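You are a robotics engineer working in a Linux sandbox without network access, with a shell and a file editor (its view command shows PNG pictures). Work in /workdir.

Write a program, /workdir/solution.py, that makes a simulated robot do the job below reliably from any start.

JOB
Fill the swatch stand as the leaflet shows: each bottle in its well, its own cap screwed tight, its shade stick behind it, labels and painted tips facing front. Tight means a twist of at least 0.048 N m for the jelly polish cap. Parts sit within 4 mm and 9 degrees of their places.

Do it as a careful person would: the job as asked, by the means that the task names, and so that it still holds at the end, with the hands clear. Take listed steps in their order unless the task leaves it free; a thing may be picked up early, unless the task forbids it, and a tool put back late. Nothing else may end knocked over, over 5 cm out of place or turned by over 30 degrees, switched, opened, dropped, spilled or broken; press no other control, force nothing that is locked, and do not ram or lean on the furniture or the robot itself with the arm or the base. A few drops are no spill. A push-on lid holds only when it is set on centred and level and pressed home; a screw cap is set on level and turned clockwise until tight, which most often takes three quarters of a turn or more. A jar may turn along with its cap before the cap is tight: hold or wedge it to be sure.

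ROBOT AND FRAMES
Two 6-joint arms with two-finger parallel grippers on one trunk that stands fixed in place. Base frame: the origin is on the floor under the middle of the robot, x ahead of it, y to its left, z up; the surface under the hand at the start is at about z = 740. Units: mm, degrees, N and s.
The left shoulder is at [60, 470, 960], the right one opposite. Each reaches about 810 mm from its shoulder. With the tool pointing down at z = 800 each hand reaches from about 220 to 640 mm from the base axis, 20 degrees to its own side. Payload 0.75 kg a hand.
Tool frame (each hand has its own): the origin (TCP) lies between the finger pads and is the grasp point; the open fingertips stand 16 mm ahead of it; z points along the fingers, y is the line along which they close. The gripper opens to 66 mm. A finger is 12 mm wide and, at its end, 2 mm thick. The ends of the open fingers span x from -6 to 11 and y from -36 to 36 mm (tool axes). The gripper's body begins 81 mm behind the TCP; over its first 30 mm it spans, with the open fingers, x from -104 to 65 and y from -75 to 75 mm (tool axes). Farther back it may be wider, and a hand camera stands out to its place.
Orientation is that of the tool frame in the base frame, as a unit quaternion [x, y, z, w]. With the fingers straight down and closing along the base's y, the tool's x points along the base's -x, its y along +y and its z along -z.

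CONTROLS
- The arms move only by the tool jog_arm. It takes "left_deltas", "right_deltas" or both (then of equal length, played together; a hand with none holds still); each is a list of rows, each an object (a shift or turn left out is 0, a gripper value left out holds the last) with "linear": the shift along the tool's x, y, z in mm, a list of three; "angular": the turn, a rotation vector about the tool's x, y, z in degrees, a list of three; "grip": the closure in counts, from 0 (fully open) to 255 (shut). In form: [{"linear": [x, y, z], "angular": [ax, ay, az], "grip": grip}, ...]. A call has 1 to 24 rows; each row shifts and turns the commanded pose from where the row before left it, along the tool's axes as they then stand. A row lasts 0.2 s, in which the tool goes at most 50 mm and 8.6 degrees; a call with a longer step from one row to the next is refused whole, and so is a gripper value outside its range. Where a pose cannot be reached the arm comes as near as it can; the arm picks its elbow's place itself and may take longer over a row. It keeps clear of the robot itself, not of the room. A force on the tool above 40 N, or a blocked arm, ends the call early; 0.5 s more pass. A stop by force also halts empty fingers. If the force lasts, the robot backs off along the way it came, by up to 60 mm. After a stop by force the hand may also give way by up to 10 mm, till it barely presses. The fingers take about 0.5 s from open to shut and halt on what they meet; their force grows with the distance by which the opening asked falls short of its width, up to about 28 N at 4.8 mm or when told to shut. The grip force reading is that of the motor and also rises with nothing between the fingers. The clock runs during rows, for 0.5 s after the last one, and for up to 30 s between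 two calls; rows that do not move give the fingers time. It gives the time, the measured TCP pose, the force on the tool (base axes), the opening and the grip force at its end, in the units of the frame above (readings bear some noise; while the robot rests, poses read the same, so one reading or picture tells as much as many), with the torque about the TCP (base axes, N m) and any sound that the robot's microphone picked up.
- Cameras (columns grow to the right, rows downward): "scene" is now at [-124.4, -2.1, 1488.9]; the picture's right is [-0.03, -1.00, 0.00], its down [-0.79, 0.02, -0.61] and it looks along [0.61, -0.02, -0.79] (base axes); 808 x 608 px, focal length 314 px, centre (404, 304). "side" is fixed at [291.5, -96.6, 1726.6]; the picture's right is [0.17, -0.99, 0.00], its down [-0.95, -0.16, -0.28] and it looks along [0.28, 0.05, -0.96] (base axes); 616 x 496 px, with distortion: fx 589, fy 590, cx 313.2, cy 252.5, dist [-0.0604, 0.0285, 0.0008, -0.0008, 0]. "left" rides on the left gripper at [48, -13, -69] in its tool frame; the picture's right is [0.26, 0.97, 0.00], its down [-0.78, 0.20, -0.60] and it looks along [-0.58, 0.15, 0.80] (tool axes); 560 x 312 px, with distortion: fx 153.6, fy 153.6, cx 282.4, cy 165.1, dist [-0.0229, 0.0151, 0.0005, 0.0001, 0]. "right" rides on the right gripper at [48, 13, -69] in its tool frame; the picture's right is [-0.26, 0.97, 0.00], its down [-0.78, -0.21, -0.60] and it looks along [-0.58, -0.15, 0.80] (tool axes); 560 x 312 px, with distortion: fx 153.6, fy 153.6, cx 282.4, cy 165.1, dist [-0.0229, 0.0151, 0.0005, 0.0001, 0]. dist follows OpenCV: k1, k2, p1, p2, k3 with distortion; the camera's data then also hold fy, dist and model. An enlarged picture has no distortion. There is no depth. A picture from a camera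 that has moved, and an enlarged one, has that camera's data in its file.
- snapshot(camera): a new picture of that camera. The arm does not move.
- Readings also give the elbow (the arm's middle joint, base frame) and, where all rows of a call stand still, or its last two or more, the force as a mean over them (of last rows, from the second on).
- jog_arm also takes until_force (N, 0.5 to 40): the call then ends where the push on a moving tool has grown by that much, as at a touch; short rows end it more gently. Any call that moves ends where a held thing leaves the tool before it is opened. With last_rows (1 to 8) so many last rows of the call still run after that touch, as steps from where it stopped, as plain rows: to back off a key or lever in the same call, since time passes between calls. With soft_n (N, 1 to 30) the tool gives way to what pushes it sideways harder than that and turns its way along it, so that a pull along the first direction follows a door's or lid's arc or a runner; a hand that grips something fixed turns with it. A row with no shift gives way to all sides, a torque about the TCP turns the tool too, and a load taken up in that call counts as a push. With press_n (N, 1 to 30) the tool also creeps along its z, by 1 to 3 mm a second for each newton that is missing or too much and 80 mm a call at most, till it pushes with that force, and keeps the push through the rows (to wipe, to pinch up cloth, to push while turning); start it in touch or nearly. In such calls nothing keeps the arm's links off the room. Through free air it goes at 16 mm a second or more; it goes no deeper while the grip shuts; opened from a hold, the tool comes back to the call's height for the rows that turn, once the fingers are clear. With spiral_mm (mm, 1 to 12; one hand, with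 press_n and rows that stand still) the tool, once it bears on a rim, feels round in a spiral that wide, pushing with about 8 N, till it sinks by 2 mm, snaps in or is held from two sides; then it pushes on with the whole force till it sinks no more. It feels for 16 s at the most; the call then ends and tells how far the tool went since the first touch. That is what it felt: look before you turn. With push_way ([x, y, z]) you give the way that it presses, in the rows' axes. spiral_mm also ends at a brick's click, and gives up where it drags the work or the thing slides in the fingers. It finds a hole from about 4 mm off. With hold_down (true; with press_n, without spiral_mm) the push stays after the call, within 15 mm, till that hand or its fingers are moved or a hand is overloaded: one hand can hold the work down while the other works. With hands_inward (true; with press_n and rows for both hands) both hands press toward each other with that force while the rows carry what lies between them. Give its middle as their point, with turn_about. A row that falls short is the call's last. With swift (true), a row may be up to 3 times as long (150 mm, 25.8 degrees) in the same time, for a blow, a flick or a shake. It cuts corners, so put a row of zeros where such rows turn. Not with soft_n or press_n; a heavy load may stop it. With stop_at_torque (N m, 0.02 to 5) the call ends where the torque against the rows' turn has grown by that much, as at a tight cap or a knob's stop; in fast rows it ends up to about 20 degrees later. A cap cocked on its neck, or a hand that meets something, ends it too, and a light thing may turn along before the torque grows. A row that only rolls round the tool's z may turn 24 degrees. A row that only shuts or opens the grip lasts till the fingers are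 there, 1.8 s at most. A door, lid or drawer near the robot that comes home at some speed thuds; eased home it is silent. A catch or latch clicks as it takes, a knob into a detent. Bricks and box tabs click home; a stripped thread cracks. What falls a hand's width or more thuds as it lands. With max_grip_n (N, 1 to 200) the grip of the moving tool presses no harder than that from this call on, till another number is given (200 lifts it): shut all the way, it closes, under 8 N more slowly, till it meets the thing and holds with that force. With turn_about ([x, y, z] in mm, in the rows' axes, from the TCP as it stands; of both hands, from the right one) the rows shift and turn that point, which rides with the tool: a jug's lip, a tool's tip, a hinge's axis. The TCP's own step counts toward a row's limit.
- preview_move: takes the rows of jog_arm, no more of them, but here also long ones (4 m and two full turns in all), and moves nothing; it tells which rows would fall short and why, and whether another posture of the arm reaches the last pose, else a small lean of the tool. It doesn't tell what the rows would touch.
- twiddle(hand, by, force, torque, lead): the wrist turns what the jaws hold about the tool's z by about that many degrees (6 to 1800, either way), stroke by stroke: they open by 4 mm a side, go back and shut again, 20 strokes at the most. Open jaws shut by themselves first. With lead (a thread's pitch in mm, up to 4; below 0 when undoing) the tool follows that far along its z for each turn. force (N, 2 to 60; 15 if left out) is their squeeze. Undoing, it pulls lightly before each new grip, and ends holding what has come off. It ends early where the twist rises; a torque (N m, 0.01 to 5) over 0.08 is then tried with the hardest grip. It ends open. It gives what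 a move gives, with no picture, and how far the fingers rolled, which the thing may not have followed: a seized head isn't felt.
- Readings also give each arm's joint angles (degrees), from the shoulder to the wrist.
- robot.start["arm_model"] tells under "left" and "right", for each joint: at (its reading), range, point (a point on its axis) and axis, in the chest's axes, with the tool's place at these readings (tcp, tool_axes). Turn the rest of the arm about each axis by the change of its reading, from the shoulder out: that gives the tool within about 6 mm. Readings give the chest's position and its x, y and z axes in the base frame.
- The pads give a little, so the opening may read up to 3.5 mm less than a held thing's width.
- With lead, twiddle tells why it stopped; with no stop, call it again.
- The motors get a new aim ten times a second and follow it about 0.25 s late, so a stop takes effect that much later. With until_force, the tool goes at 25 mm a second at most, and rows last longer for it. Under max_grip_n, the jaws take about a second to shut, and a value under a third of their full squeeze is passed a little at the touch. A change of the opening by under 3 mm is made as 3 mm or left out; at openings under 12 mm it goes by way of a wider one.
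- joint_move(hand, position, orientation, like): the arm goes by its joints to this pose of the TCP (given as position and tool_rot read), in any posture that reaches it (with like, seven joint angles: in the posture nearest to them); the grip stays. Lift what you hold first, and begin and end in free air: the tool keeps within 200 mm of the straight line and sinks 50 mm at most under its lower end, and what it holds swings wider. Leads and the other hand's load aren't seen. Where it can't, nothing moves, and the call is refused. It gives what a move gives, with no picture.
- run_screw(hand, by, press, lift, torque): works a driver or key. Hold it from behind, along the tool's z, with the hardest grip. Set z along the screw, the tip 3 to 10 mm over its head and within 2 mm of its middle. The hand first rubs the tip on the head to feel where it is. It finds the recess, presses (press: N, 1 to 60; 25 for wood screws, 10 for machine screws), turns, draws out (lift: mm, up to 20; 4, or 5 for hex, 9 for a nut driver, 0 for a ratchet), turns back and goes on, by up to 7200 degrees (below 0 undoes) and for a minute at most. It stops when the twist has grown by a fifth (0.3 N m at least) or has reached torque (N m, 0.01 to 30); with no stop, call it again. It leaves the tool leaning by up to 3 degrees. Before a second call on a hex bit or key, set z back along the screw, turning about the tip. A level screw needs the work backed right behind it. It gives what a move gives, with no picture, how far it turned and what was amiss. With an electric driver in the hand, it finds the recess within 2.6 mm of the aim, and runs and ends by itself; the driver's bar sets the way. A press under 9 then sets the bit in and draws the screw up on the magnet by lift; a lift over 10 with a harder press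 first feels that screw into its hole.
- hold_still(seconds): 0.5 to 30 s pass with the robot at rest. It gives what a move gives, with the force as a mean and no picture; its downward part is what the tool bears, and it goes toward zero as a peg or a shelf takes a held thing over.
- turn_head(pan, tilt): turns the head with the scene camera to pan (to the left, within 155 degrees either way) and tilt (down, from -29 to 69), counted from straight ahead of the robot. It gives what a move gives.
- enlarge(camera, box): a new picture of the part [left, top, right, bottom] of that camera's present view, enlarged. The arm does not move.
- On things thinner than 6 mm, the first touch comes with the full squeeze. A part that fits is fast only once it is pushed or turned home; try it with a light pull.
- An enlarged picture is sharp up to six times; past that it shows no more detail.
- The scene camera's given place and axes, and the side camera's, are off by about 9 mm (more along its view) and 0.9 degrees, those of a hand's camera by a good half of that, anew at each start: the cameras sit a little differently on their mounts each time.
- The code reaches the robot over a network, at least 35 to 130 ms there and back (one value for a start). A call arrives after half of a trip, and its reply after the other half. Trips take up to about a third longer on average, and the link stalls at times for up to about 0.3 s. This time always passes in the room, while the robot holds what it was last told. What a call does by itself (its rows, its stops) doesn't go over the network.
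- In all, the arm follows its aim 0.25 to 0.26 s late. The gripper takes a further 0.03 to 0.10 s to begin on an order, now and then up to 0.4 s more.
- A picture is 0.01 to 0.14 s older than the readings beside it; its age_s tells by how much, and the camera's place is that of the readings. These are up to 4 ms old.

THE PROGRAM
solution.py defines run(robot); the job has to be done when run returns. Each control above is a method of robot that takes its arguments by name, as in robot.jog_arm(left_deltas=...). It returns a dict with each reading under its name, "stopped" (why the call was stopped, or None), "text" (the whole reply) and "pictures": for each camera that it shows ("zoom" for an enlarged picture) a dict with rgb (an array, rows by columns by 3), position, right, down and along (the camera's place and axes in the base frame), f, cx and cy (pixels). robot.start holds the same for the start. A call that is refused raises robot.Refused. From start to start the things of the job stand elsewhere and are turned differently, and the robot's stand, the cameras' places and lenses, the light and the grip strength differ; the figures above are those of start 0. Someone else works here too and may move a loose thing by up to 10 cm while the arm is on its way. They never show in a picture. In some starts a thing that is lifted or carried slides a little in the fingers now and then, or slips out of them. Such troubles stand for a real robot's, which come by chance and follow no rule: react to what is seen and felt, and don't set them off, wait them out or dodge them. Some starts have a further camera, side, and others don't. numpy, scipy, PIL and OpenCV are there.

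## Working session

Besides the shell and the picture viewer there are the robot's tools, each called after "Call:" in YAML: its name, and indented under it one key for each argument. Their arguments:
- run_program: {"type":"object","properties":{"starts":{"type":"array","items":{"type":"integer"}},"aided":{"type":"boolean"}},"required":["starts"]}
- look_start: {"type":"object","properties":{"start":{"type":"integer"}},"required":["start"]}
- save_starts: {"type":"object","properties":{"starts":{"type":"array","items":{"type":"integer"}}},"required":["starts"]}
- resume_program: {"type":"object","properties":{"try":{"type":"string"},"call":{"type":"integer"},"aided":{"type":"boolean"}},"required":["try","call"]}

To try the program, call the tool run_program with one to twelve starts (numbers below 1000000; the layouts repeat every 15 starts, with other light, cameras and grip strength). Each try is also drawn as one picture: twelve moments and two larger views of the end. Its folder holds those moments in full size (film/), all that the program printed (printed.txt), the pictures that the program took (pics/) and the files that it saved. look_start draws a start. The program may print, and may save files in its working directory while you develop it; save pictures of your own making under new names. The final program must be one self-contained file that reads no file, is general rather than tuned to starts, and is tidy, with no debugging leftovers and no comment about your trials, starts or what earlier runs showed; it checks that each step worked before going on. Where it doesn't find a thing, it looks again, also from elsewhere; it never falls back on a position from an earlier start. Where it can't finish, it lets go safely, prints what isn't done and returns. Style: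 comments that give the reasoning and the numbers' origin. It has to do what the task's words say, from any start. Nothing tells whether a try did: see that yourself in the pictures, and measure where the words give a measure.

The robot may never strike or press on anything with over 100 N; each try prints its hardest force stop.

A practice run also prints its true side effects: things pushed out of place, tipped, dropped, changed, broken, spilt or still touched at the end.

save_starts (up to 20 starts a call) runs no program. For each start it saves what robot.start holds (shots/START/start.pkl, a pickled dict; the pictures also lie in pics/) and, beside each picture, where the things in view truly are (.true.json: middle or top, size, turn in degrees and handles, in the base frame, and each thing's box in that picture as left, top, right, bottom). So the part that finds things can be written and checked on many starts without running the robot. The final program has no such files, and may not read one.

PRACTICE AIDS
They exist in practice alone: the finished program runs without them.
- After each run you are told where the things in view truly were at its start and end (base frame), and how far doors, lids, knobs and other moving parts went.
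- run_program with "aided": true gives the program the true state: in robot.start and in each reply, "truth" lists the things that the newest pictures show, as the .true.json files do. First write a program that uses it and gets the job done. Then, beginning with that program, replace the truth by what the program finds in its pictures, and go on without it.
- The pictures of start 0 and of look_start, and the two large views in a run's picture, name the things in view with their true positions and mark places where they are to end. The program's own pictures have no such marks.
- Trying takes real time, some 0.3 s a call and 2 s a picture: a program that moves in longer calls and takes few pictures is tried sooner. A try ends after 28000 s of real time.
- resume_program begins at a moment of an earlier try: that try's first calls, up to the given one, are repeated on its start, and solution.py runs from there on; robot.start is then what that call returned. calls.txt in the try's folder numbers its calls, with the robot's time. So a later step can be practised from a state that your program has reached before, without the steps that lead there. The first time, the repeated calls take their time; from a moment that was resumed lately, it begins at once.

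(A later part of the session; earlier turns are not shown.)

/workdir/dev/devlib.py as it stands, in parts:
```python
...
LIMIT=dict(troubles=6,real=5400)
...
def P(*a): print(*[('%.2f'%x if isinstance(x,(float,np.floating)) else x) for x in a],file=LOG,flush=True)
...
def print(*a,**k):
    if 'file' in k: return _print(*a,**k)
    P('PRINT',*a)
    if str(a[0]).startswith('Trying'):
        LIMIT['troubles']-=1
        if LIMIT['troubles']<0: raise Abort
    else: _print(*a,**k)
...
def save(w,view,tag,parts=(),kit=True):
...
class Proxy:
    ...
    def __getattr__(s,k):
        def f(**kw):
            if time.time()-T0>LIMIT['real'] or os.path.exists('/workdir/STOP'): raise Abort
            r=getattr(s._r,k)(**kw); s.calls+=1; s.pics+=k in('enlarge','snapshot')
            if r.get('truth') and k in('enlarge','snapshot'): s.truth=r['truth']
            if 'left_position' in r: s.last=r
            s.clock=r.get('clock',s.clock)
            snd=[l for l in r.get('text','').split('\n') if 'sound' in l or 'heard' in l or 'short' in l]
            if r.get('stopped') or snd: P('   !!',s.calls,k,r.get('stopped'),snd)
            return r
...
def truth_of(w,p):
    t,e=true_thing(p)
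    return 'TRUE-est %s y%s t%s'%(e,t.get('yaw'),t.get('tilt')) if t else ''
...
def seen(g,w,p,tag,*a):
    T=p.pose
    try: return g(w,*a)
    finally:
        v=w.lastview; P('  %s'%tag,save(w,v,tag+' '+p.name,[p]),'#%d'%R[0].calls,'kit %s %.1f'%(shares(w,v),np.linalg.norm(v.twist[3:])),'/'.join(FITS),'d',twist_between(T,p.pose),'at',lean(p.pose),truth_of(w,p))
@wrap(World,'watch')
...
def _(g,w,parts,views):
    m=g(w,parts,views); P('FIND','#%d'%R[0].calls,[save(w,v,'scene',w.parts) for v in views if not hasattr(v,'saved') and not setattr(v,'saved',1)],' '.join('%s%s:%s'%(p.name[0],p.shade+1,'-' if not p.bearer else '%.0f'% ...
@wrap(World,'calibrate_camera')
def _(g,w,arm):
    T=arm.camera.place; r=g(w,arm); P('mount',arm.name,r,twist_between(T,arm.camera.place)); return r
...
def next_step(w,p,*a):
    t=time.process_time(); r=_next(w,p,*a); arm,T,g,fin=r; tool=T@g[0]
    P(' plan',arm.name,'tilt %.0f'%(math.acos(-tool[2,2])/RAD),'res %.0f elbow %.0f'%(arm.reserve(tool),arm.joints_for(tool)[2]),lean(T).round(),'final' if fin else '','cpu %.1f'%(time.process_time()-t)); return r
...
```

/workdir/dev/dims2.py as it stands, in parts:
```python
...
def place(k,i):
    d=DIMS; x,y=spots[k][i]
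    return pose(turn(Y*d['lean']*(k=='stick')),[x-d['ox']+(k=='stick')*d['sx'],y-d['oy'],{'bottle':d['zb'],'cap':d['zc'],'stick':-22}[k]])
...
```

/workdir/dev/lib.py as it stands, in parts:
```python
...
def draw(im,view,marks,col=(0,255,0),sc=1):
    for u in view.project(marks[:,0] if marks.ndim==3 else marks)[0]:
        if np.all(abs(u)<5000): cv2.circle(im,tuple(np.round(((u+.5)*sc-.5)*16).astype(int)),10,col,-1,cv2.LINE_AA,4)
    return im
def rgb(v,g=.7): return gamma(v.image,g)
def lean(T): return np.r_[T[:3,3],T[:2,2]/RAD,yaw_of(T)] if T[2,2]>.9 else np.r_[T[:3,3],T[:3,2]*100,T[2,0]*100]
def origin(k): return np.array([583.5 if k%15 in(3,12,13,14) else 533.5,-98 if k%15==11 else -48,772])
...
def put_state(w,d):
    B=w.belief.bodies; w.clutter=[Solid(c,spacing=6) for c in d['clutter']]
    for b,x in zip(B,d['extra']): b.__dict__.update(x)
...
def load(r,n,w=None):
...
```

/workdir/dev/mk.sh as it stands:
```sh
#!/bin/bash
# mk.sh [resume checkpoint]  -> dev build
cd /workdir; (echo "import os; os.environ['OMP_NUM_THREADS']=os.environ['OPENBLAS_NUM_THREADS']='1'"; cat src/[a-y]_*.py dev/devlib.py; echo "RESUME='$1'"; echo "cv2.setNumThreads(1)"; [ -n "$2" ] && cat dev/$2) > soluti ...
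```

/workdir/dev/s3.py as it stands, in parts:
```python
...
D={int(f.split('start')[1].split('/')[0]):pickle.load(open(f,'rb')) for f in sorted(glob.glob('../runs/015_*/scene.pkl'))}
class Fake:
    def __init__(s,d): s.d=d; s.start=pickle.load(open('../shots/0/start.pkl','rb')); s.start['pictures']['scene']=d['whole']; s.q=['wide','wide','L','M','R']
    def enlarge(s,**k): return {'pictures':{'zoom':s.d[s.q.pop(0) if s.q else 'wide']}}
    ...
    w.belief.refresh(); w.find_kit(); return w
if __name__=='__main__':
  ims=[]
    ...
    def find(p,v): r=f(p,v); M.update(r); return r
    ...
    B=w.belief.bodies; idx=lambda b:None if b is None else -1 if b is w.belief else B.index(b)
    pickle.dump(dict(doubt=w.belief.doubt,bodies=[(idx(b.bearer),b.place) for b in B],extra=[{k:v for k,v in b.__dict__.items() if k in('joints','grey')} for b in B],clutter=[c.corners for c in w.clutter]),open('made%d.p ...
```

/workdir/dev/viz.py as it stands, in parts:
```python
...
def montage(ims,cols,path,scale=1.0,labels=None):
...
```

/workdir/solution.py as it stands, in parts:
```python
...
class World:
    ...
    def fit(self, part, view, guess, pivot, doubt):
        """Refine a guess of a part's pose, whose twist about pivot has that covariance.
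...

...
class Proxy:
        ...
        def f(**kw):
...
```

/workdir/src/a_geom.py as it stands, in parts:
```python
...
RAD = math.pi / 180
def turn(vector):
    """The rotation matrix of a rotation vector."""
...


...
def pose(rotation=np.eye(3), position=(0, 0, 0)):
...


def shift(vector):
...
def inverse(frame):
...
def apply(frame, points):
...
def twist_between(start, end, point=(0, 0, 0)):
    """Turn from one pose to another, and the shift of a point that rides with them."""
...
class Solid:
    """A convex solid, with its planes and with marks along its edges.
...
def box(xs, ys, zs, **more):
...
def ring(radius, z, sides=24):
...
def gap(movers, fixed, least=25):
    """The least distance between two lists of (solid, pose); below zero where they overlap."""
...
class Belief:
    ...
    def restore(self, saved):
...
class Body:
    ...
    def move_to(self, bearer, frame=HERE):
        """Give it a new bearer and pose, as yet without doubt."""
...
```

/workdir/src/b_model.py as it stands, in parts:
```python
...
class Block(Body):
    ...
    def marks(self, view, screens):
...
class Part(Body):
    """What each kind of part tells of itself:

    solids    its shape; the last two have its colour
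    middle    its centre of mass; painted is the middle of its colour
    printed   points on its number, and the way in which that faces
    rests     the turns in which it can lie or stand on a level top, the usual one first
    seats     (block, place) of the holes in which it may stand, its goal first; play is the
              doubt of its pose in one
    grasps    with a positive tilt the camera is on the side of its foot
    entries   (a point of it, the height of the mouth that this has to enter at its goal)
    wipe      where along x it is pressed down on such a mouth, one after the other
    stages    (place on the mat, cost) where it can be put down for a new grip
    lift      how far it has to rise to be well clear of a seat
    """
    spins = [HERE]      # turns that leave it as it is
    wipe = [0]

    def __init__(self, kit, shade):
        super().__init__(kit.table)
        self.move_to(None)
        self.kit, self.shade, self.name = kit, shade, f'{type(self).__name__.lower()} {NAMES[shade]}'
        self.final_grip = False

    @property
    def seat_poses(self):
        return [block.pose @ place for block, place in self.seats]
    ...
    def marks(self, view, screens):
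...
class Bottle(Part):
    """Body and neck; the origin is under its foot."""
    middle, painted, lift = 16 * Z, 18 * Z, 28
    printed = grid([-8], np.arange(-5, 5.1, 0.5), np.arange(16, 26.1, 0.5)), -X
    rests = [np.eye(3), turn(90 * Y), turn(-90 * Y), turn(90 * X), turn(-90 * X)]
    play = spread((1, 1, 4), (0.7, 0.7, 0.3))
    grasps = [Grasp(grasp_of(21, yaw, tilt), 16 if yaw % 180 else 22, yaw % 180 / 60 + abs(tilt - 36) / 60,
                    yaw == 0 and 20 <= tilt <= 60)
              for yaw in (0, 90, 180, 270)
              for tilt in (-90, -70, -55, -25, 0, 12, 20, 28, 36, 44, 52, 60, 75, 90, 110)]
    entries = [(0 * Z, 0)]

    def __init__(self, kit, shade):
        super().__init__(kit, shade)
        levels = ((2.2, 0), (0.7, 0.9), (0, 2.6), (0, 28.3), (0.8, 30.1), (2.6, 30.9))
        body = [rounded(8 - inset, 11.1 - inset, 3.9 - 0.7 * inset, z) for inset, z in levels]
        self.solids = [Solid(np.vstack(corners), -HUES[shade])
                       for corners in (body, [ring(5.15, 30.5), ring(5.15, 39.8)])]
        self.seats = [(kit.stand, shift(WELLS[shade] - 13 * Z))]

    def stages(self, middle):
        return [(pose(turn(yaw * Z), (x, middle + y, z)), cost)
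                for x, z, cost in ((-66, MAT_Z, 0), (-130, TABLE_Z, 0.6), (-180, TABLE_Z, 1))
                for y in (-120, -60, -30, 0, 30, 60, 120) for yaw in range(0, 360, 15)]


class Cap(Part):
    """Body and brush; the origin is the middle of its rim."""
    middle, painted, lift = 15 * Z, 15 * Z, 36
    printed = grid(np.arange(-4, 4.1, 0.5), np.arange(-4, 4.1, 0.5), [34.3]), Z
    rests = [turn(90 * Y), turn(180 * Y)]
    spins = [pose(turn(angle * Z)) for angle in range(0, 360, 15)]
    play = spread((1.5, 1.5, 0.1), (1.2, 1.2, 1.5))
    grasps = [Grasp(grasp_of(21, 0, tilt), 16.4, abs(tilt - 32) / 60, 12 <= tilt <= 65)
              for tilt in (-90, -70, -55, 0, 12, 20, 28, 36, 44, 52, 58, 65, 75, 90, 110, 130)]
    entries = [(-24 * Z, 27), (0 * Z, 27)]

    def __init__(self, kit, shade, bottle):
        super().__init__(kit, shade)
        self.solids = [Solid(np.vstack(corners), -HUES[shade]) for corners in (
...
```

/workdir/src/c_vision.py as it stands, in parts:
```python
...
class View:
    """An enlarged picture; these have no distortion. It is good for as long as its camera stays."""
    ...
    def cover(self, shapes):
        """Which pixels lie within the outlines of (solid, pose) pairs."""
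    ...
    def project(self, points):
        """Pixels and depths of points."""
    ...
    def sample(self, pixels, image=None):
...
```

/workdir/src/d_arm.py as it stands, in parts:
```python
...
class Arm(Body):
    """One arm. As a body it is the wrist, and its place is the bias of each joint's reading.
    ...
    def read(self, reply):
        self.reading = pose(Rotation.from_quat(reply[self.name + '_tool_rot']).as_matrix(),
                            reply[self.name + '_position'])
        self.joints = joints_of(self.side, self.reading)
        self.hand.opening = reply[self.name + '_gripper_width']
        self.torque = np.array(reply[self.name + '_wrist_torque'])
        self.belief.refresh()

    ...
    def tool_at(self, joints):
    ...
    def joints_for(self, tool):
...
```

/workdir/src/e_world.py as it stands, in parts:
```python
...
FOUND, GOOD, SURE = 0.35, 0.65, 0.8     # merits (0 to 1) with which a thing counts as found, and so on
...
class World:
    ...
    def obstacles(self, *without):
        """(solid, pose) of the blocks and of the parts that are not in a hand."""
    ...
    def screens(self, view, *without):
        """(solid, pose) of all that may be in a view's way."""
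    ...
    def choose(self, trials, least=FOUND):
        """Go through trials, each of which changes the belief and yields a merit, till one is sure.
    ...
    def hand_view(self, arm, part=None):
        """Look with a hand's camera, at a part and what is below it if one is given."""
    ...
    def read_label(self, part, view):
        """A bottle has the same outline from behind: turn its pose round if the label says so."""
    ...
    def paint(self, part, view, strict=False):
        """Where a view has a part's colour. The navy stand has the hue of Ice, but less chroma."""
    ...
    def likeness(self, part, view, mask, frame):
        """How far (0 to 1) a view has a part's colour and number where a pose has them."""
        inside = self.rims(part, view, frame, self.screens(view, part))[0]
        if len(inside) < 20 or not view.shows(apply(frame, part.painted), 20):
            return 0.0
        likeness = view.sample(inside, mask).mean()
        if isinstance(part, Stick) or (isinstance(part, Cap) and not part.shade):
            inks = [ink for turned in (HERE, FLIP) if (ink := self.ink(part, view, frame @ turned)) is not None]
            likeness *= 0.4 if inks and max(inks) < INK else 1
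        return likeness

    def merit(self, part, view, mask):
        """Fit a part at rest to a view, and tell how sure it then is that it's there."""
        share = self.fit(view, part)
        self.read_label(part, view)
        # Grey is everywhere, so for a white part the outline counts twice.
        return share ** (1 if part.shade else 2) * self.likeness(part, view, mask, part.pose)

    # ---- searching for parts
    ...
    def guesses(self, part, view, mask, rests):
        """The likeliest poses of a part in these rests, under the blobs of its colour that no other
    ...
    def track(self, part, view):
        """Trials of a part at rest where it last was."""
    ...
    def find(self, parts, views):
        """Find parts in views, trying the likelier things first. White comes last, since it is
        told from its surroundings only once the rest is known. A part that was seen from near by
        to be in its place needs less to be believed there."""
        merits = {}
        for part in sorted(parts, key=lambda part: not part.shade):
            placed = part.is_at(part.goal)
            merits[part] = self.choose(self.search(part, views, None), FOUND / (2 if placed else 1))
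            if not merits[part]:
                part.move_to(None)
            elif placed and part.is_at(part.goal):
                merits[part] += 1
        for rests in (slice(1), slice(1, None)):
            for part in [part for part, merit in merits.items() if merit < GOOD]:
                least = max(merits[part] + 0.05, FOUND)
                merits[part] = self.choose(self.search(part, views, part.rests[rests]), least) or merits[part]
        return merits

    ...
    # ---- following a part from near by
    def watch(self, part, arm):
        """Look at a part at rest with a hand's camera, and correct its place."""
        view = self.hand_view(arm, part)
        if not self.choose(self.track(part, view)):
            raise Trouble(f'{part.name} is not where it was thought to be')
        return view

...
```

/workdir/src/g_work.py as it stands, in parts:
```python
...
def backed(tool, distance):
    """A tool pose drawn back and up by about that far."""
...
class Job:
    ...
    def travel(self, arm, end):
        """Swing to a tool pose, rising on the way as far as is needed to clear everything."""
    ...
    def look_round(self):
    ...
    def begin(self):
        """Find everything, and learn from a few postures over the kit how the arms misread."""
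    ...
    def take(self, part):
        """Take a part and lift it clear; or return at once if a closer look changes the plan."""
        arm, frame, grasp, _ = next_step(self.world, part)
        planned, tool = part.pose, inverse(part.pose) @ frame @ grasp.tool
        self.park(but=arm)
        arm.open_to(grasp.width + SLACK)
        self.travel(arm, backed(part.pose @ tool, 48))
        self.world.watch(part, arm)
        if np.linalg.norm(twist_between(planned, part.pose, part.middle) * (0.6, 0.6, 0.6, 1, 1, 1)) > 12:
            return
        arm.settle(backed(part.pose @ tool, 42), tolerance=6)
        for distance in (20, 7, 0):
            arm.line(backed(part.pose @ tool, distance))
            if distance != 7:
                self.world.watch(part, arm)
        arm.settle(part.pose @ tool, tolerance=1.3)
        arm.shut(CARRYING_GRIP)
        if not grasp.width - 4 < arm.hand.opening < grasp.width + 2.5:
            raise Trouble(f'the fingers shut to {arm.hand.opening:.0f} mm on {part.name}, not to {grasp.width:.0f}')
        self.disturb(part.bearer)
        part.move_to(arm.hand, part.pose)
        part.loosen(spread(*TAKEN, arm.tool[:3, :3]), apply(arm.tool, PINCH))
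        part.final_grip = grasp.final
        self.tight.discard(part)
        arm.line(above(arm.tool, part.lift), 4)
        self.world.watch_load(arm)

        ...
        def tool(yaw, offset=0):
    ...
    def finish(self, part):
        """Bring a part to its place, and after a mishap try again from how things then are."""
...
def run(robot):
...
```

View /workdir/pics/a.png

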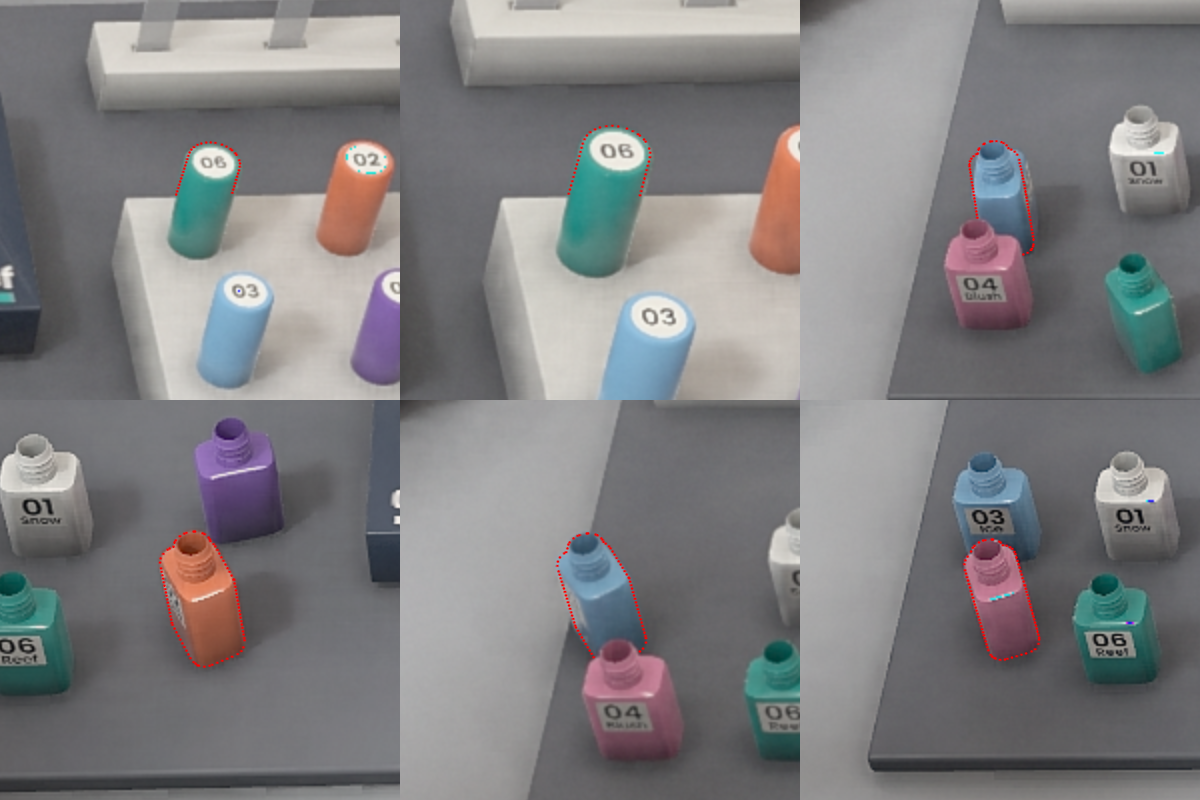

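```bash
cd /workdir; python - <<'E'
s=open('src/e_world.py').read()
s=s.replace("""        self.read_label(part, view)
        # Grey""","""        self.read_label(part, view)
        if not any(map(part.is_at, part.seat_poses)) and gap(part.shapes, self.obstacles(part), 0) < -3:
            return 0.0
        # Grey""")
s=s.replace("least = max(merits[part] + 0.05, FOUND)","least = max(1.25 * merits[part], FOUND)")
open('src/e_world.py','w').write(s)
E
cd dev; cat > p1.py <<'E'
from lib import *
def made(k):
    w=World(Rb0); put_state(w,pickle.load(open('made%d.pkl'%k,'rb')))
    for a in w.arms: a.base.move_to(w.belief,shift(-origin(k)))
    return w
KS=[100,101,102,103,104,105,106,109,110,111,112,113]
if __name__=='__main__':
  for k in KS if len(sys.argv)<2 else map(int,sys.argv[1:]):
    w=made(k); out=[]; t0=time.time()
    for p in w.parts:
        s=p.name[0]+p.name.split()[1][1]+':'
        try:
          for leg in range(4):
            arm,T,g,fin=next_step(w,p); tool=T@g[0]
            p.move_to(arm.hand,arm.tool@inverse(g[0])); p.final_grip=g[3]; arm.hand.opening=g[1]
            _,Q,g2,fin=next_step(w,p); p.lay(p.goal if fin else Q); tool2=Q@g2[0]
            tilt=lambda t:math.acos(-t[2,2])/RAD
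            s+=' %s%.0f(%.0f,%.0f)'%(arm.name[0].upper(),tilt(tool),arm.joints_for(tool)[2],arm.joints_for(tool2)[2])
            if fin: break
            s+='@%.0f,%.0f'%(*Q[:2,3],)
        except Trouble as e: s+=" FAIL"+("h" if not p.at_rest else ""); p.lay(p.goal)
        out.append(s)
    print(k,k%15,'%.0fs'%(time.time()-t0),' | '.join(out))
E
(timeout 550 python s3.py 104 106 110 112 | cut -c1-200; timeout 400 python p1.py 100 101 102 103 113)
```

```text
104 kit err [  2.   5. -14.] t 7.1 3.5 merits 895988898977798988 [0. 0. 0.] [-0.5  0.1 -0. ] [ 0.1 -0.1 -0. ] [-0.1  0.2  0. ] [ 0.1 -0.2 -0. ]
    (0.5; -1) (0.7; -2) (12.9; -169) (0.7; -1) (0.6; 2) (1.0; -5) []
106 kit err [ 7.  0. -8.] t 6.6 8.1 merits 896988898966798988 [0. 0. 0.] [-0.5  0.1  0. ] [ 0.2 -0.1 -0.1] [-0.3  0.2  0. ] [ 0.  -0.2 -0. ]
    (0.4; -4) (0.7; -2) (0.5; 6) (0.8; 0) (0.5; -2) (1.0; 2) []
110 kit err [ 5.  3. -5.] t 6.8 4.9 merits 899988798986998999 [0. 0. 0.] [-0.5  0.1  0. ] [ 0.2 -0.1 -0.1] [-0.3  0.   0. ] [-0.3 -0.3  0. ]
    (0.6; -2) (0.9; -178) (0.5; -1) (0.7; 0) (0.6; 0) (0.9; 1) []
112 kit err [18.  7.  3.] t 8.1 9.3 merits 785978998976988988 [0. 0. 0.] [-0.5  0.1  0. ] [ 0.2 -0.  -0.1] [-0.9  0.4 -0.2] [-0.2 -0.3  0. ]
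    (0.4; -2) (0.5; 176) (0.6; 175) (0.7; 0) (0.7; 2) (1.0; 2) []
100 10 5s b1: L28(92,60) | b2: L20(87,62)@-66,168 L36(64,51) | b3: L28(99,67)@-66,108 R52(61,64) | b4: L44(119,66)@-66,48 R36(61,69) | b5: L28(74,59)@-66,78 R36(67,81) | b6: L44(110,66)@-66,48 R36(61,91) | c1: R44(123,50) | c2: R36(99,56) | c3: R36(109,68) | c4: R28(104,71) | c5: R27(109,74) | c6: R28(98,84) | s1: R58(98,72)@-39,-12 L40(69,66) | s2: L52(86,49) | s3: R58(108,55) | s4: L58(96,72)@-39,108 R40(69,67) | s5: L52(78,73)@-39,108 R40(69,79) | s6: R30(84,71)
101 11 5s b1: L36(87,49) | b2: L36(87,61)@-66,98 R44(66,61) | b3: L28(83,67)@-66,158 R36(57,70) | b4: L44(111,66)@-66,98 R36(61,82) | b5: L36(76,61)@-66,98 R36(61,91) | b6: L52(103,61)@-66,38 R28(67,94) | c1: R36(120,57) | c2: R36(101,70) | c3: R28(109,72) | c4: R28(105,75) | c5: R27(116,85) | c6: R27(102,87) | s1: R64(105,37) | s2: L52(77,73)@-39,158 R40(69,52) | s3: R58(111,72) | s4: L52(85,73)@-39,158 R40(69,80) | s5: L52(65,73)@-39,158 R40(69,90) | s6: R30(89,81)
102 12 4s b1: L36(86,52) | b2: L20(76,72)@-66,168 L52(93,48) | b3: L28(87,70)@-130,108 R52(64,50) | b4: L52(113,58)@-66,48 R52(58,66) | b5: L36(55,71)@-130,48 R36(71,68) | b6: L36(97,64)@-130,48 R36(64,78) | c1: R58(123,45) | c2: R44(76,50) | c3: R44(89,60) | c4: R36(95,66) | c5: R27(101,67) | c6: R28(87,70) | s1: R58(84,61)@-39,-12 L40(58,49) | s2: L64(79,37) | s3: R64(98,40) | s4: L52(80,63)@-39,108 R40(58,51) | s5: L52(63,63)@-39,108 R40(58,66) | s6: R38(75,64)
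103 13 4s b1: L36(87,52) | b2: L52(98,48) | b3: L28(87,70)@-130,108 R52(64,50) | b4: L12(58,65)@-130,108 R44(60,61) | b5: L20(60,61)@-180,168 R36(53,68) | b6: L36(83,71)@-130,48 R36(71,78) | c1: R58(123,45) | c2: R45(100,50) | c3: R44(89,60) | c4: R36(95,66) | c5: R28(101,67) | c6: R28(87,70) | s1: R64(87,59)@-39,-12 L40(58,49) | s2: L64(79,37) | s3: R64(98,40) | s4: L52(79,63)@-39,108 R40(58,51) | s5: L52(63,63)@-39,108 R40(58,66) | s6: R38(77,64)
113 8 5s b1: L28(93,60) | b2: L20(88,62)@-66,168 L36(64,51) | b3: L20(93,62)@-66,108 R52(61,64) | b4: L44(119,66)@-66,48 R36(61,69) | b5: L36(88,61)@-66,48 R36(61,81) | b6: L44(111,66)@-66,48 R36(61,91) | c1: R44(123,50) | c2: R36(99,56) | c3: R36(109,68) | c4: R39(123,70) | c5: R27(108,74) | c6: R27(98,84) | s1: R58(97,72)@-39,-12 L40(69,66) | s2: L52(86,49) | s3: R58(108,55) | s4: L58(96,72)@-39,108 R40(69,67) | s5: L52(78,73)@-39,108 R40(69,79) | s6: R30(84,71)
```

```bash
cd /workdir; python - <<'E'
s=open('src/e_world.py').read()
s=s.replace("for rests in (slice(1), slice(1, None)):","for rests in (slice(1), slice(1), slice(1, None)):      # twice, since parts hide each other")
open('src/e_world.py','w').write(s)
E
cd dev; cat > fake.py <<'E'
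# kinematic dry run with faked vision: catches crashes and bad ways
from p1 import *
import traceback
k=int(sys.argv[1]); st=pickle.load(open('made%d.pkl'%k,'rb'))
class Rb:
    Refused=KeyError
    def __init__(s):
        s.start=pickle.load(open('../shots/0/start.pkl','rb')); s.r=dict(s.start); s.t=0; s.n=0
        s.T={h:pose(Rotation.from_quat(s.r[h+'_tool_rot']).as_matrix(),s.r[h+'_position']) for h in('left','right')}
    def jog_arm(s,**k):
        for h in s.T:
            for row in k.get(h+'_deltas',[]):
                s.T[h]=s.T[h]@pose(turn(row.get('angular',[0,0,0])),row.get('linear',[0,0,0])); s.t+=.2
                if 'grip' in row: s.r[h+'_gripper_width']=66*(1-row['grip']/255) if row['grip']<255 else s.r[h+'_gripper_width']-13.5; s.t+=1
            s.r[h+'_position']=s.T[h][:3,3]; s.r[h+'_tool_rot']=Rotation.from_matrix(s.T[h][:3,:3]).as_quat(); s.r[h+'_wrist_torque']=[0,0,.1]
        s.t+=.6; s.n+=1; s.r['stopped']=None; return dict(s.r)
    def hold_still(s,seconds): return s.jog_arm()
    def turn_head(s,**k): pass
rb=Rb(); Arm.LAGS_UP=Arm.LAGS_DOWN=Arm.SHOULDER_SAG=np.zeros(6)
def fk(w):
    put_state(w,st)
    for a in w.arms: a.base.move_to(w.belief,shift(-origin(k))); a.read(rb.r)
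def pic(*a): rb.t+=2
World.find_kit=fk; World.survey=pic; World.calibrate_camera=lambda *a:True; World.hand_view=World.watch=World.watch_load=pic; World.track=lambda *a:iter(())
for n in('take','put','tighten'):
    def f(j,p,g=getattr(Job,n),n=n,**k):
        t=time.time(); c=rb.t; g(j,p,**k); print(n[:2]+p.name[0]+str(p.shade+1),'%.0f/%.0f'%(time.time()-t,rb.t-c),end='; ')
    setattr(Job,n,f)
sw=Arm.swing
def swing(a,*st):
    L=sys._getframe(1).f_locals
    if 'best' in L and L['best'][0]>1.5: print('\nSHORT %.1f'%L['best'][0],a.name,a.tool[:3,3].round(),a.tool_at(st[-1])[:3,3].round())
    sw(a,*st)
Arm.swing=swing
ps=Job.plan_strokes
def f(j,c): r=ps(j,c); print('[',r[0].name,'%.0f'%(math.acos(-r[1][2,2])/RAD),*r[2:],end=']'); return r
Job.plan_strokes=f
run(rb); print(rb.t,rb.n)
E
timeout 100 python s3.py 104 | cut -c1-200; (timeout 500 python fake.py 102 > f1.txt 2>&1 &  timeout 500 python fake.py 101 > f2.txt 2>&1; wait; cat f1.txt f2.txt)
```

```text
104 kit err [  2.   5. -14.] t 7.0 4.4 merits 895988898977798988 [0. 0. 0.] [-0.5  0.1 -0. ] [ 0.1 -0.1 -0. ] [-0.1  0.2  0. ] [ 0.1 -0.2 -0. ]
    (0.5; -1) (0.7; -2) (12.9; -169) (0.7; -1) (0.6; 2) (1.0; -5) []
tab1 0/24; pub1 0/23; tab2 0/21; pub2 0/22; tab2 0/22; pub2 0/24; tab3 0/22; pub3 0/23; tab3 0/31; pub3 0/23; tab4 0/33; pub4 0/23; tab4 0/30; pub4 0/23; tab5 0/30; pub5 0/23; tab5 0/30; pub5 1/28; tab6 0/27; pub6 0/23; tab6 0/30; pub6 0/24; tac1 1/32; puc1 1/38; [ left 36 0 -80]tic1 0/79; tac2 0/31; puc2 1/34; [ right 44 60 20]tic2 0/86; tac3 0/27; puc3 0/32; [ right 44 80 0]tic3 0/66; tac4 0/27; puc4 1/34; [ right 36 80 0]tic4 1/70; tac5 0/26; puc5 0/33; [ right 36 90 -20]tic5 1/62; tac6 0/21; puc6 0/29; [ right 20 90 -30]tic6 0/67; tas1 0/24; pus1 1/31; tas1 0/38; pus1 1/33; tas2 0/22; pus2 0/25; tas3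 0/32; pus3 1/28; tas4 0/29; pus4 1/30; tas4 0/36; pus4 1/33; tas5 0/30; pus5 1/30; tas5 0/36; pus5 1/33; tas6 0/23; pus6 0/23; The stand is filled and the caps are tight.
1962.4000000001315 600
tab1 0/24; pub1 0/23; tab2 0/20; pub2 0/20; tab2 0/32; pub2 0/22; tab3 0/29; pub3 0/22; tab3 0/30; pub3 1/27; tab4 0/28; pub4 0/23; tab4 0/30; pub4 0/23; tab5 0/29; pub5 0/22; tab5 0/30; pub5 0/23; tab6 0/29; pub6 0/23; tab6 0/31; pub6 0/23; tac1 1/29; puc1 1/34; [ left 36 0 -90]tic1 0/84; tac2 0/31; puc2 1/35; [ right 36 90 0]tic2 1/76; tac3 0/27; puc3 1/34; [ right 28 100 -20]tic3 1/68; tac4 0/27; puc4 0/31; [ right 28 100 -20]tic4 0/64; tac5 0/27; puc5 0/31; [ right 20 90 -30]tic5 0/63; tac6 0/27; puc6 0/30; [ right 20 70 -50]tic6 0/64; tas1 0/26; pus1 1/27; tas2 1/31; pus2 2/32; tas2 0/35; pus2 1/33; tas3 0/24; pus3 1/28; tas4 1/28; pus4 1/32; tas4 0/35; pus4 1/33; tas5 0/28; 
SHORT 2.3 left [ 74. 195.  87.] [-117.  137.    4.]
pus5 1/32; tas5 0/37; 
SHORT 2.0 right [-117.  137.   12.] [ 37. -69.  99.]
pus5 1/34; tas6 0/23; pus6 0/23; The stand is filled and the caps are tight.
1963.4000000001356 594
```

```bash
cd /workdir/dev; cat > s7.py <<'E'
from s3 import *
k=104; w=World(Rb0); put_state(w,pickle.load(open('made%d.pkl'%k,'rb'))); p=w.parts[2]; d=D[k]
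v=View(d['L'],w.eye); p.move_to(None); mask=w.paint(p,v,True); ims=[]
for g in w.guesses(p,v,mask,p.rests[:1]):
    b=w.belief.save(); l=w.likeness(p,v,mask,g); p.lay(g); sh=w.fit(v,p); print(lean(g),l,sh,lean(p.pose),w.likeness(p,v,mask,p.pose),gap(p.shapes,w.obstacles(p),0))
    c=apply(p.pose,p.middle);u=v.project(c)[0].astype(int)
    im=cv2.resize(rgb(v),None,fx=3,fy=3); draw(im,v,p.marks(v,w.screens(v,p)),(255,0,0),3)
    ims.append(np.ascontiguousarray(np.pad(im,((200,200),(200,200),(0,0)))[3*u[1]:3*u[1]+400,3*u[0]:3*u[0]+400]))
    w.belief.restore(b)
m=cv2.resize(np.dstack([mask*255]*3).astype(np.uint8),None,fx=3,fy=3); ims.append(np.ascontiguousarray(np.pad(m,((200,200),(200,200),(0,0)))[3*u[1]:3*u[1]+400,3*u[0]:3*u[0]+400]))
print([t for t in d['truth'] if 'bottle' in t['name']][2],origin(k))
montage(ims,4,'a.png',.8)
E
python s7.py
```

```text
[-26.03 282.11 -24.     0.     0.   105.  ] 0.8230865 0.6567164179104478 [-27.04 280.35 -24.05  -0.01  -0.07  98.64] 0.6729665 -0.06121762619042315
[-26.02 280.21 -24.     0.     0.    90.  ] 0.6828683 0.6617647058823529 [-27.07 280.26 -24.04  -0.01  -0.01  97.17] 0.6664968 -0.04661468539613978
[-26.02 280.21 -24.     0.     0.    75.  ] 0.58251953 0.6571428571428571 [-27.03 280.21 -24.05  -0.05   0.02  95.24] 0.67710656 -0.05523099862224967
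{'name': 'jelly polish bottle', 'centre': [557.0, 232.0, 768.0], 'size': [22.0, 16.0, 40.0], 'yaw': 4.0, 'tilt': 0, 'foot_top_z': [748.0, 788.0]} [583.5 -48.  772. ]
```

View /workdir/pics/a.png

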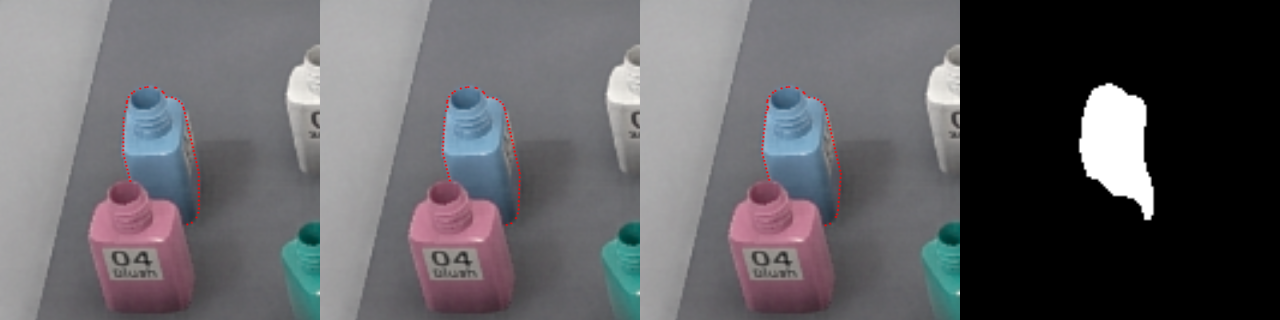

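```bash
cd /workdir; python - <<'E'
s=open('src/b_model.py').read()
s=s.replace("""    printed   points on its number, and the way in which that faces
""","""    printed   points on its number, and the way in which that faces
    stickers  where it may be white, whichever way it is turned
""")
s=s.replace("    wipe = [0]\n\n    def __init__(self, kit, shade):","    wipe, stickers = [0], []\n\n    def __init__(self, kit, shade):")
s=s.replace("""    rests = [np.eye(3), turn(90 * Y), turn(-90 * Y), turn(90 * X), turn(-90 * X)]
""","""    stickers = [box((side * 7.8, side * 8), (-7.5, 7.5), (9, 26), spacing=9) for side in (1, -1)]
    rests = [np.eye(3), turn(90 * Y), turn(-90 * Y), turn(90 * X), turn(-90 * X)]
""")
s=s.replace("""    rests = [turn(90 * Y), turn(180 * Y)]
""","""    stickers = [Solid(np.vstack([ring(6.6, 34.2), ring(6.6, 34.3)]), spacing=9)]
    rests = [turn(90 * Y), turn(180 * Y)]
""")
open('src/b_model.py','w').write(s)
s=open('src/e_world.py').read()
s=s.replace("""        likeness = view.sample(inside, mask).mean()
""","""        painted = view.sample(inside, view.cover([(solid, frame) for solid in part.stickers]).astype(np.float32)) < 0.1
        likeness = view.sample(inside, mask) @ painted / max(painted.sum(), 15)
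""")
s=s.replace('''    def watch(self, part, arm):
        """Look at a part at rest with a hand's camera, and correct its place."""
        view = self.hand_view(arm, part)
        if not self.choose(self.track(part, view)):
''','''    def watch(self, part, arm, anew=False):
        """Look at a part at rest with a hand's camera, and correct its place. Looked at anew, it
        may turn out to lie otherwise or elsewhere."""
        view = self.hand_view(arm, part)
        if not (self.find([part], [view])[part] if anew else self.choose(self.track(part, view))):
''')
open('src/e_world.py','w').write(s)
s=open('src/g_work.py').read()
s=s.replace("""        self.travel(arm, backed(part.pose @ tool, 48))
        self.world.watch(part, arm)
""","""        self.travel(arm, backed(part.pose @ tool, 48))
        self.world.watch(part, arm, True)
""")
open('src/g_work.py','w').write(s)
s=open('dev/devlib.py').read()
s=s.replace("'d',twist_between(T,p.pose),'at',lean(p.pose),truth_of(w,p))","*(('d',twist_between(T,p.pose),'at',lean(p.pose),truth_of(w,p)) if p.bearer else ()))")
s=s.replace("    m=g(w,parts,views); P('FIND'","    m=g(w,parts,views)\n    if views[0].camera is not w.eye: return m\n    P('FIND'")
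open('dev/devlib.py','w').write(s)
E
cat > dev/x5.py <<'E'


# sticks only, with make-believe capped bottles in the wells
LIMIT.update(troubles=3,real=1700)
_obs=World.obstacles
FAKE=[False]
def obstacles(w,*wo):
    r=_obs(w,*wo)
    if FAKE[0]: r=r+[(s,p.seat_poses[0]) for p in w.parts[:12] for s in p.solids]
    return r
World.obstacles=obstacles
def work(j):
    j.begin(); FAKE[0]=True
    for p in j.world.parts[12:]: j.finish(p)
    j.look_round()
Job.work=work
E
cd dev; timeout 200 python s3.py 104 106 112| cut -c1-200; cd ..; dev/mk.sh "" x5.py
```

```text
104 kit err [  2.   5. -14.] t 8.2 4.8 merits 895988899998798988 [0. 0. 0.] [-0.5  0.1 -0. ] [ 0.1 -0.1 -0. ] [-0.1  0.2  0. ] [ 0.1 -0.2 -0. ]
    (0.5; -1) (0.7; -2) (0.6; 1) (0.7; -1) (0.6; 2) (1.0; -5) []
106 kit err [ 7.  0. -8.] t 7.9 4.2 merits 896988899976798988 [0. 0. 0.] [-0.5  0.1  0. ] [ 0.2 -0.1 -0.1] [-0.3  0.2  0. ] [ 0.  -0.2 -0. ]
    (0.4; -4) (0.7; -2) (0.5; 6) (0.8; 0) (0.5; -2) (1.0; 2) []
112 kit err [18.  7.  3.] t 8.8 8.9 merits 787978999986988988 [0. 0. 0.] [-0.5  0.1  0. ] [ 0.2 -0.1 -0.1] [-0.9  0.4 -0.2] [-0.2 -0.3  0. ]
    (0.4; -2) (0.5; 176) (0.7; 177) (0.7; 0) (0.7; 2) (1.0; 2) []
```

Call:
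run_program:
  starts: [102,101,100,104]
  aided: true

```text
start 102: the program ran to its end; ended at 248 s after 131 calls; force stops 0; side effects: none; picture: runs/021_start102/film.png
truly, at the start (base frame, mm): jelly polish bottle middle [573.0, 187.0, 768.0], turned -90.0 degrees; shade stick middle [666.0, -243.0, 800.0], turned -90.0 degrees; jelly polish bottle middle [528.0, 124.0, 768.0], turned -127.0 degrees; shade stick middle [666.0, 190.0, 800.0], turned -90.0 degrees; jelly polish bottle middle [573.0, 232.0, 768.0], turned -90.0 degrees; shade stick middle [666.0, -329.0, 800.0], turned -90.0 degrees; jelly polish bottle middle [523.0, 232.0, 768.0], turned -90.0 degrees; shade stick middle [666.0, 233.0, 800.0], turned -90.0 degrees; jelly polish bottle middle [578.0, 130.0, 768.0], turned -5.0 degrees; shade stick middle [666.0, 147.0, 800.0], turned -90.0 degrees; jelly polish bottle middle [523.0, 187.0, 768.0], turned -90.0 degrees; shade stick middle [666.0, -286.0, 800.0], turned -90.0 degrees; jelly polish cap middle [523.0, -328.0, 782.0], turned -90.0 degrees; jelly polish cap middle [573.0, -283.0, 782.0], turned -90.0 degrees; jelly polish cap middle [523.0, -238.0, 782.0], turned -90.0 degrees; jelly polish cap middle [573.0, -328.0, 782.0], turned -90.0 degrees
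truly, at the end (base frame, mm): jelly polish bottle middle [573.0, 187.0, 768.0], turned -90.0 degrees; shade stick middle [630.0, 68.0, 804.0], turned -91.0 degrees; jelly polish bottle middle [528.0, 124.0, 768.0], turned -127.0 degrees; shade stick middle [666.0, 190.0, 800.0], turned -90.0 degrees; jelly polish bottle middle [573.0, 232.0, 768.0], turned -90.0 degrees; shade stick middle [666.0, -329.0, 800.0], turned -90.0 degrees; jelly polish bottle middle [523.0, 232.0, 768.0], turned -90.0 degrees; shade stick middle [666.0, 233.0, 800.0], turned -90.0 degrees; jelly polish bottle middle [578.0, 130.0, 768.0], turned -5.0 degrees; shade stick middle [666.0, 147.0, 800.0], turned -90.0 degrees; jelly polish bottle middle [523.0, 187.0, 768.0], turned -90.0 degrees; shade stick middle [666.0, -286.0, 800.0], turned -90.0 degrees; jelly polish cap middle [523.0, -328.0, 782.0], turned -90.0 degrees; jelly polish cap middle [573.0, -283.0, 782.0], turned -90.0 degrees; jelly polish cap middle [523.0, -238.0, 782.0], turned -90.0 degrees; jelly polish cap middle [573.0, -328.0, 782.0], turned -90.0 degrees
ABORT

start 101: the program ran to its end; ended at 114 s after 72 calls; force stops 0; side effects: sw stick is still touched; picture: runs/021_start101/film.png
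truly, at the start (base frame, mm): jelly polish bottle middle [523.0, 137.0, 768.0], turned -90.0 degrees; shade stick middle [616.0, -293.0, 800.0], turned -90.0 degrees; jelly polish bottle middle [473.0, 92.0, 768.0], turned -90.0 degrees; shade stick middle [616.0, 140.0, 800.0], turned -90.0 degrees; jelly polish bottle middle [541.0, 198.0, 768.0], turned 11.0 degrees; shade stick middle [616.0, -379.0, 800.0], turned -90.0 degrees; jelly polish bottle middle [473.0, 182.0, 768.0], turned -90.0 degrees; shade stick middle [616.0, 183.0, 800.0], turned -90.0 degrees; jelly polish bottle middle [523.0, 92.0, 768.0], turned -90.0 degrees; shade stick middle [616.0, 97.0, 800.0], turned -90.0 degrees; jelly polish bottle middle [473.0, 137.0, 768.0], turned -90.0 degrees; shade stick middle [616.0, -336.0, 800.0], turned -90.0 degrees; jelly polish cap middle [473.0, -378.0, 782.0], turned -90.0 degrees; jelly polish cap middle [523.0, -333.0, 782.0], turned -90.0 degrees; jelly polish cap middle [473.0, -288.0, 782.0], turned -90.0 degrees; jelly polish cap middle [523.0, -378.0, 782.0], turned -90.0 degrees
truly, at the end (base frame, mm): jelly polish bottle middle [523.0, 137.0, 768.0], turned -90.0 degrees; shade stick middle [277.0, -395.0, 977.0], turned -86.0 degrees; jelly polish bottle middle [473.0, 92.0, 768.0], turned -90.0 degrees; shade stick middle [616.0, 140.0, 800.0], turned -90.0 degrees; jelly polish bottle middle [541.0, 198.0, 768.0], turned 12.0 degrees; shade stick middle [616.0, -379.0, 800.0], turned -90.0 degrees; jelly polish bottle middle [473.0, 182.0, 768.0], turned -90.0 degrees; shade stick middle [616.0, 183.0, 800.0], turned -90.0 degrees; jelly polish bottle middle [523.0, 92.0, 768.0], turned -90.0 degrees; shade stick middle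 [616.0, 97.0, 800.0], turned -90.0 degrees; jelly polish bottle middle [473.0, 137.0, 768.0], turned -90.0 degrees; shade stick middle [616.0, -336.0, 800.0], turned -90.0 degrees; jelly polish cap middle [473.0, -378.0, 782.0], turned -90.0 degrees; jelly polish cap middle [523.0, -333.0, 782.0], turned -90.0 degrees; jelly polish cap middle [473.0, -288.0, 782.0], turned -90.0 degrees; jelly polish cap middle [523.0, -378.0, 782.0], turned -90.0 degrees
ABORT

start 100: the program ran to its end; ended at 339 s after 200 calls; force stops 0; side effects: sw stick is still touched; picture: runs/021_start100/film.png
truly, at the start (base frame, mm): jelly polish bottle middle [523.0, 187.0, 768.0], turned -90.0 degrees; shade stick middle [616.0, -243.0, 800.0], turned -90.0 degrees; jelly polish bottle middle [486.0, 139.0, 768.0], turned -152.0 degrees; shade stick middle [616.0, 190.0, 800.0], turned -90.0 degrees; jelly polish bottle middle [523.0, 232.0, 768.0], turned -90.0 degrees; shade stick middle [616.0, -329.0, 800.0], turned -90.0 degrees; jelly polish bottle middle [473.0, 232.0, 768.0], turned -90.0 degrees; shade stick middle [616.0, 233.0, 800.0], turned -90.0 degrees; jelly polish bottle middle [528.0, 132.0, 768.0], turned 104.0 degrees; shade stick middle [616.0, 147.0, 800.0], turned -90.0 degrees; jelly polish bottle middle [473.0, 187.0, 768.0], turned -90.0 degrees; shade stick middle [616.0, -286.0, 800.0], turned -90.0 degrees; jelly polish cap middle [473.0, -328.0, 782.0], turned -90.0 degrees; jelly polish cap middle [523.0, -283.0, 782.0], turned -90.0 degrees; jelly polish cap middle [473.0, -238.0, 782.0], turned -90.0 degrees; jelly polish cap middle [523.0, -328.0, 782.0], turned -90.0 degrees
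truly, at the end (base frame, mm): jelly polish bottle middle [523.0, 187.0, 768.0], turned -90.0 degrees; shade stick middle [586.0, 66.0, 812.0], turned -91.0 degrees; jelly polish bottle middle [486.0, 139.0, 768.0], turned -152.0 degrees; shade stick middle [615.0, 190.0, 800.0], turned -90.0 degrees; jelly polish bottle middle [523.0, 232.0, 768.0], turned -90.0 degrees; shade stick middle [615.0, -329.0, 800.0], turned -90.0 degrees; jelly polish bottle middle [473.0, 232.0, 768.0], turned -90.0 degrees; shade stick middle [615.0, 233.0, 800.0], turned -90.0 degrees; jelly polish bottle middle [528.0, 132.0, 768.0], turned 104.0 degrees; shade stick middle [615.0, 147.0, 800.0], turned -90.0 degrees; jelly polish bottle middle [473.0, 187.0, 768.0], turned -90.0 degrees; shade stick middle [615.0, -286.0, 800.0], turned -90.0 degrees; jelly polish cap middle [473.0, -328.0, 782.0], turned -90.0 degrees; jelly polish cap middle [523.0, -283.0, 782.0], turned -90.0 degrees; jelly polish cap middle [473.0, -238.0, 782.0], turned -90.0 degrees; jelly polish cap middle [523.0, -328.0, 782.0], turned -90.0 degrees
ABORT

start 104: the program ran to its end; ended at 212 s after 128 calls; force stops 0; side effects: none; picture: runs/021_start104/film.png
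truly, at the start (base frame, mm): jelly polish bottle middle [573.0, 187.0, 768.0], turned -90.0 degrees; shade stick middle [666.0, -243.0, 800.0], turned -90.0 degrees; jelly polish bottle middle [523.0, 142.0, 768.0], turned -90.0 degrees; shade stick middle [666.0, 190.0, 800.0], turned -90.0 degrees; jelly polish bottle middle [557.0, 232.0, 768.0], turned 4.0 degrees; shade stick middle [666.0, -329.0, 800.0], turned -90.0 degrees; jelly polish bottle middle [523.0, 232.0, 768.0], turned -90.0 degrees; shade stick middle [666.0, 233.0, 800.0], turned -90.0 degrees; jelly polish bottle middle [573.0, 142.0, 768.0], turned -90.0 degrees; shade stick middle [666.0, 147.0, 800.0], turned -90.0 degrees; jelly polish bottle middle [509.0, 181.0, 768.0], turned 33.0 degrees; shade stick middle [666.0, -286.0, 800.0], turned -90.0 degrees; jelly polish cap middle [523.0, -328.0, 782.0], turned -90.0 degrees; jelly polish cap middle [573.0, -283.0, 782.0], turned -90.0 degrees; jelly polish cap middle [523.0, -238.0, 782.0], turned -90.0 degrees; jelly polish cap middle [573.0, -328.0, 782.0], turned -90.0 degrees
truly, at the end (base frame, mm): jelly polish bottle middle [573.0, 187.0, 768.0], turned -90.0 degrees; shade stick middle [632.0, 67.0, 804.0], turned -90.0 degrees; jelly polish bottle middle [523.0, 142.0, 768.0], turned -90.0 degrees; shade stick middle [665.0, 190.0, 800.0], turned -90.0 degrees; jelly polish bottle middle [557.0, 232.0, 768.0], turned 4.0 degrees; shade stick middle [665.0, -329.0, 800.0], turned -90.0 degrees; jelly polish bottle middle [523.0, 232.0, 768.0], turned -90.0 degrees; shade stick middle [665.0, 233.0, 800.0], turned -90.0 degrees; jelly polish bottle middle [573.0, 142.0, 768.0], turned -90.0 degrees; shade stick middle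 [665.0, 147.0, 800.0], turned -90.0 degrees; jelly polish bottle middle [509.0, 181.0, 768.0], turned 33.0 degrees; shade stick middle [665.0, -286.0, 800.0], turned -90.0 degrees; jelly polish cap middle [523.0, -328.0, 782.0], turned -90.0 degrees; jelly polish cap middle [573.0, -283.0, 782.0], turned -90.0 degrees; jelly polish cap middle [523.0, -238.0, 782.0], turned -90.0 degrees; jelly polish cap middle [573.0, -328.0, 782.0], turned -90.0 degrees
ABORT
```

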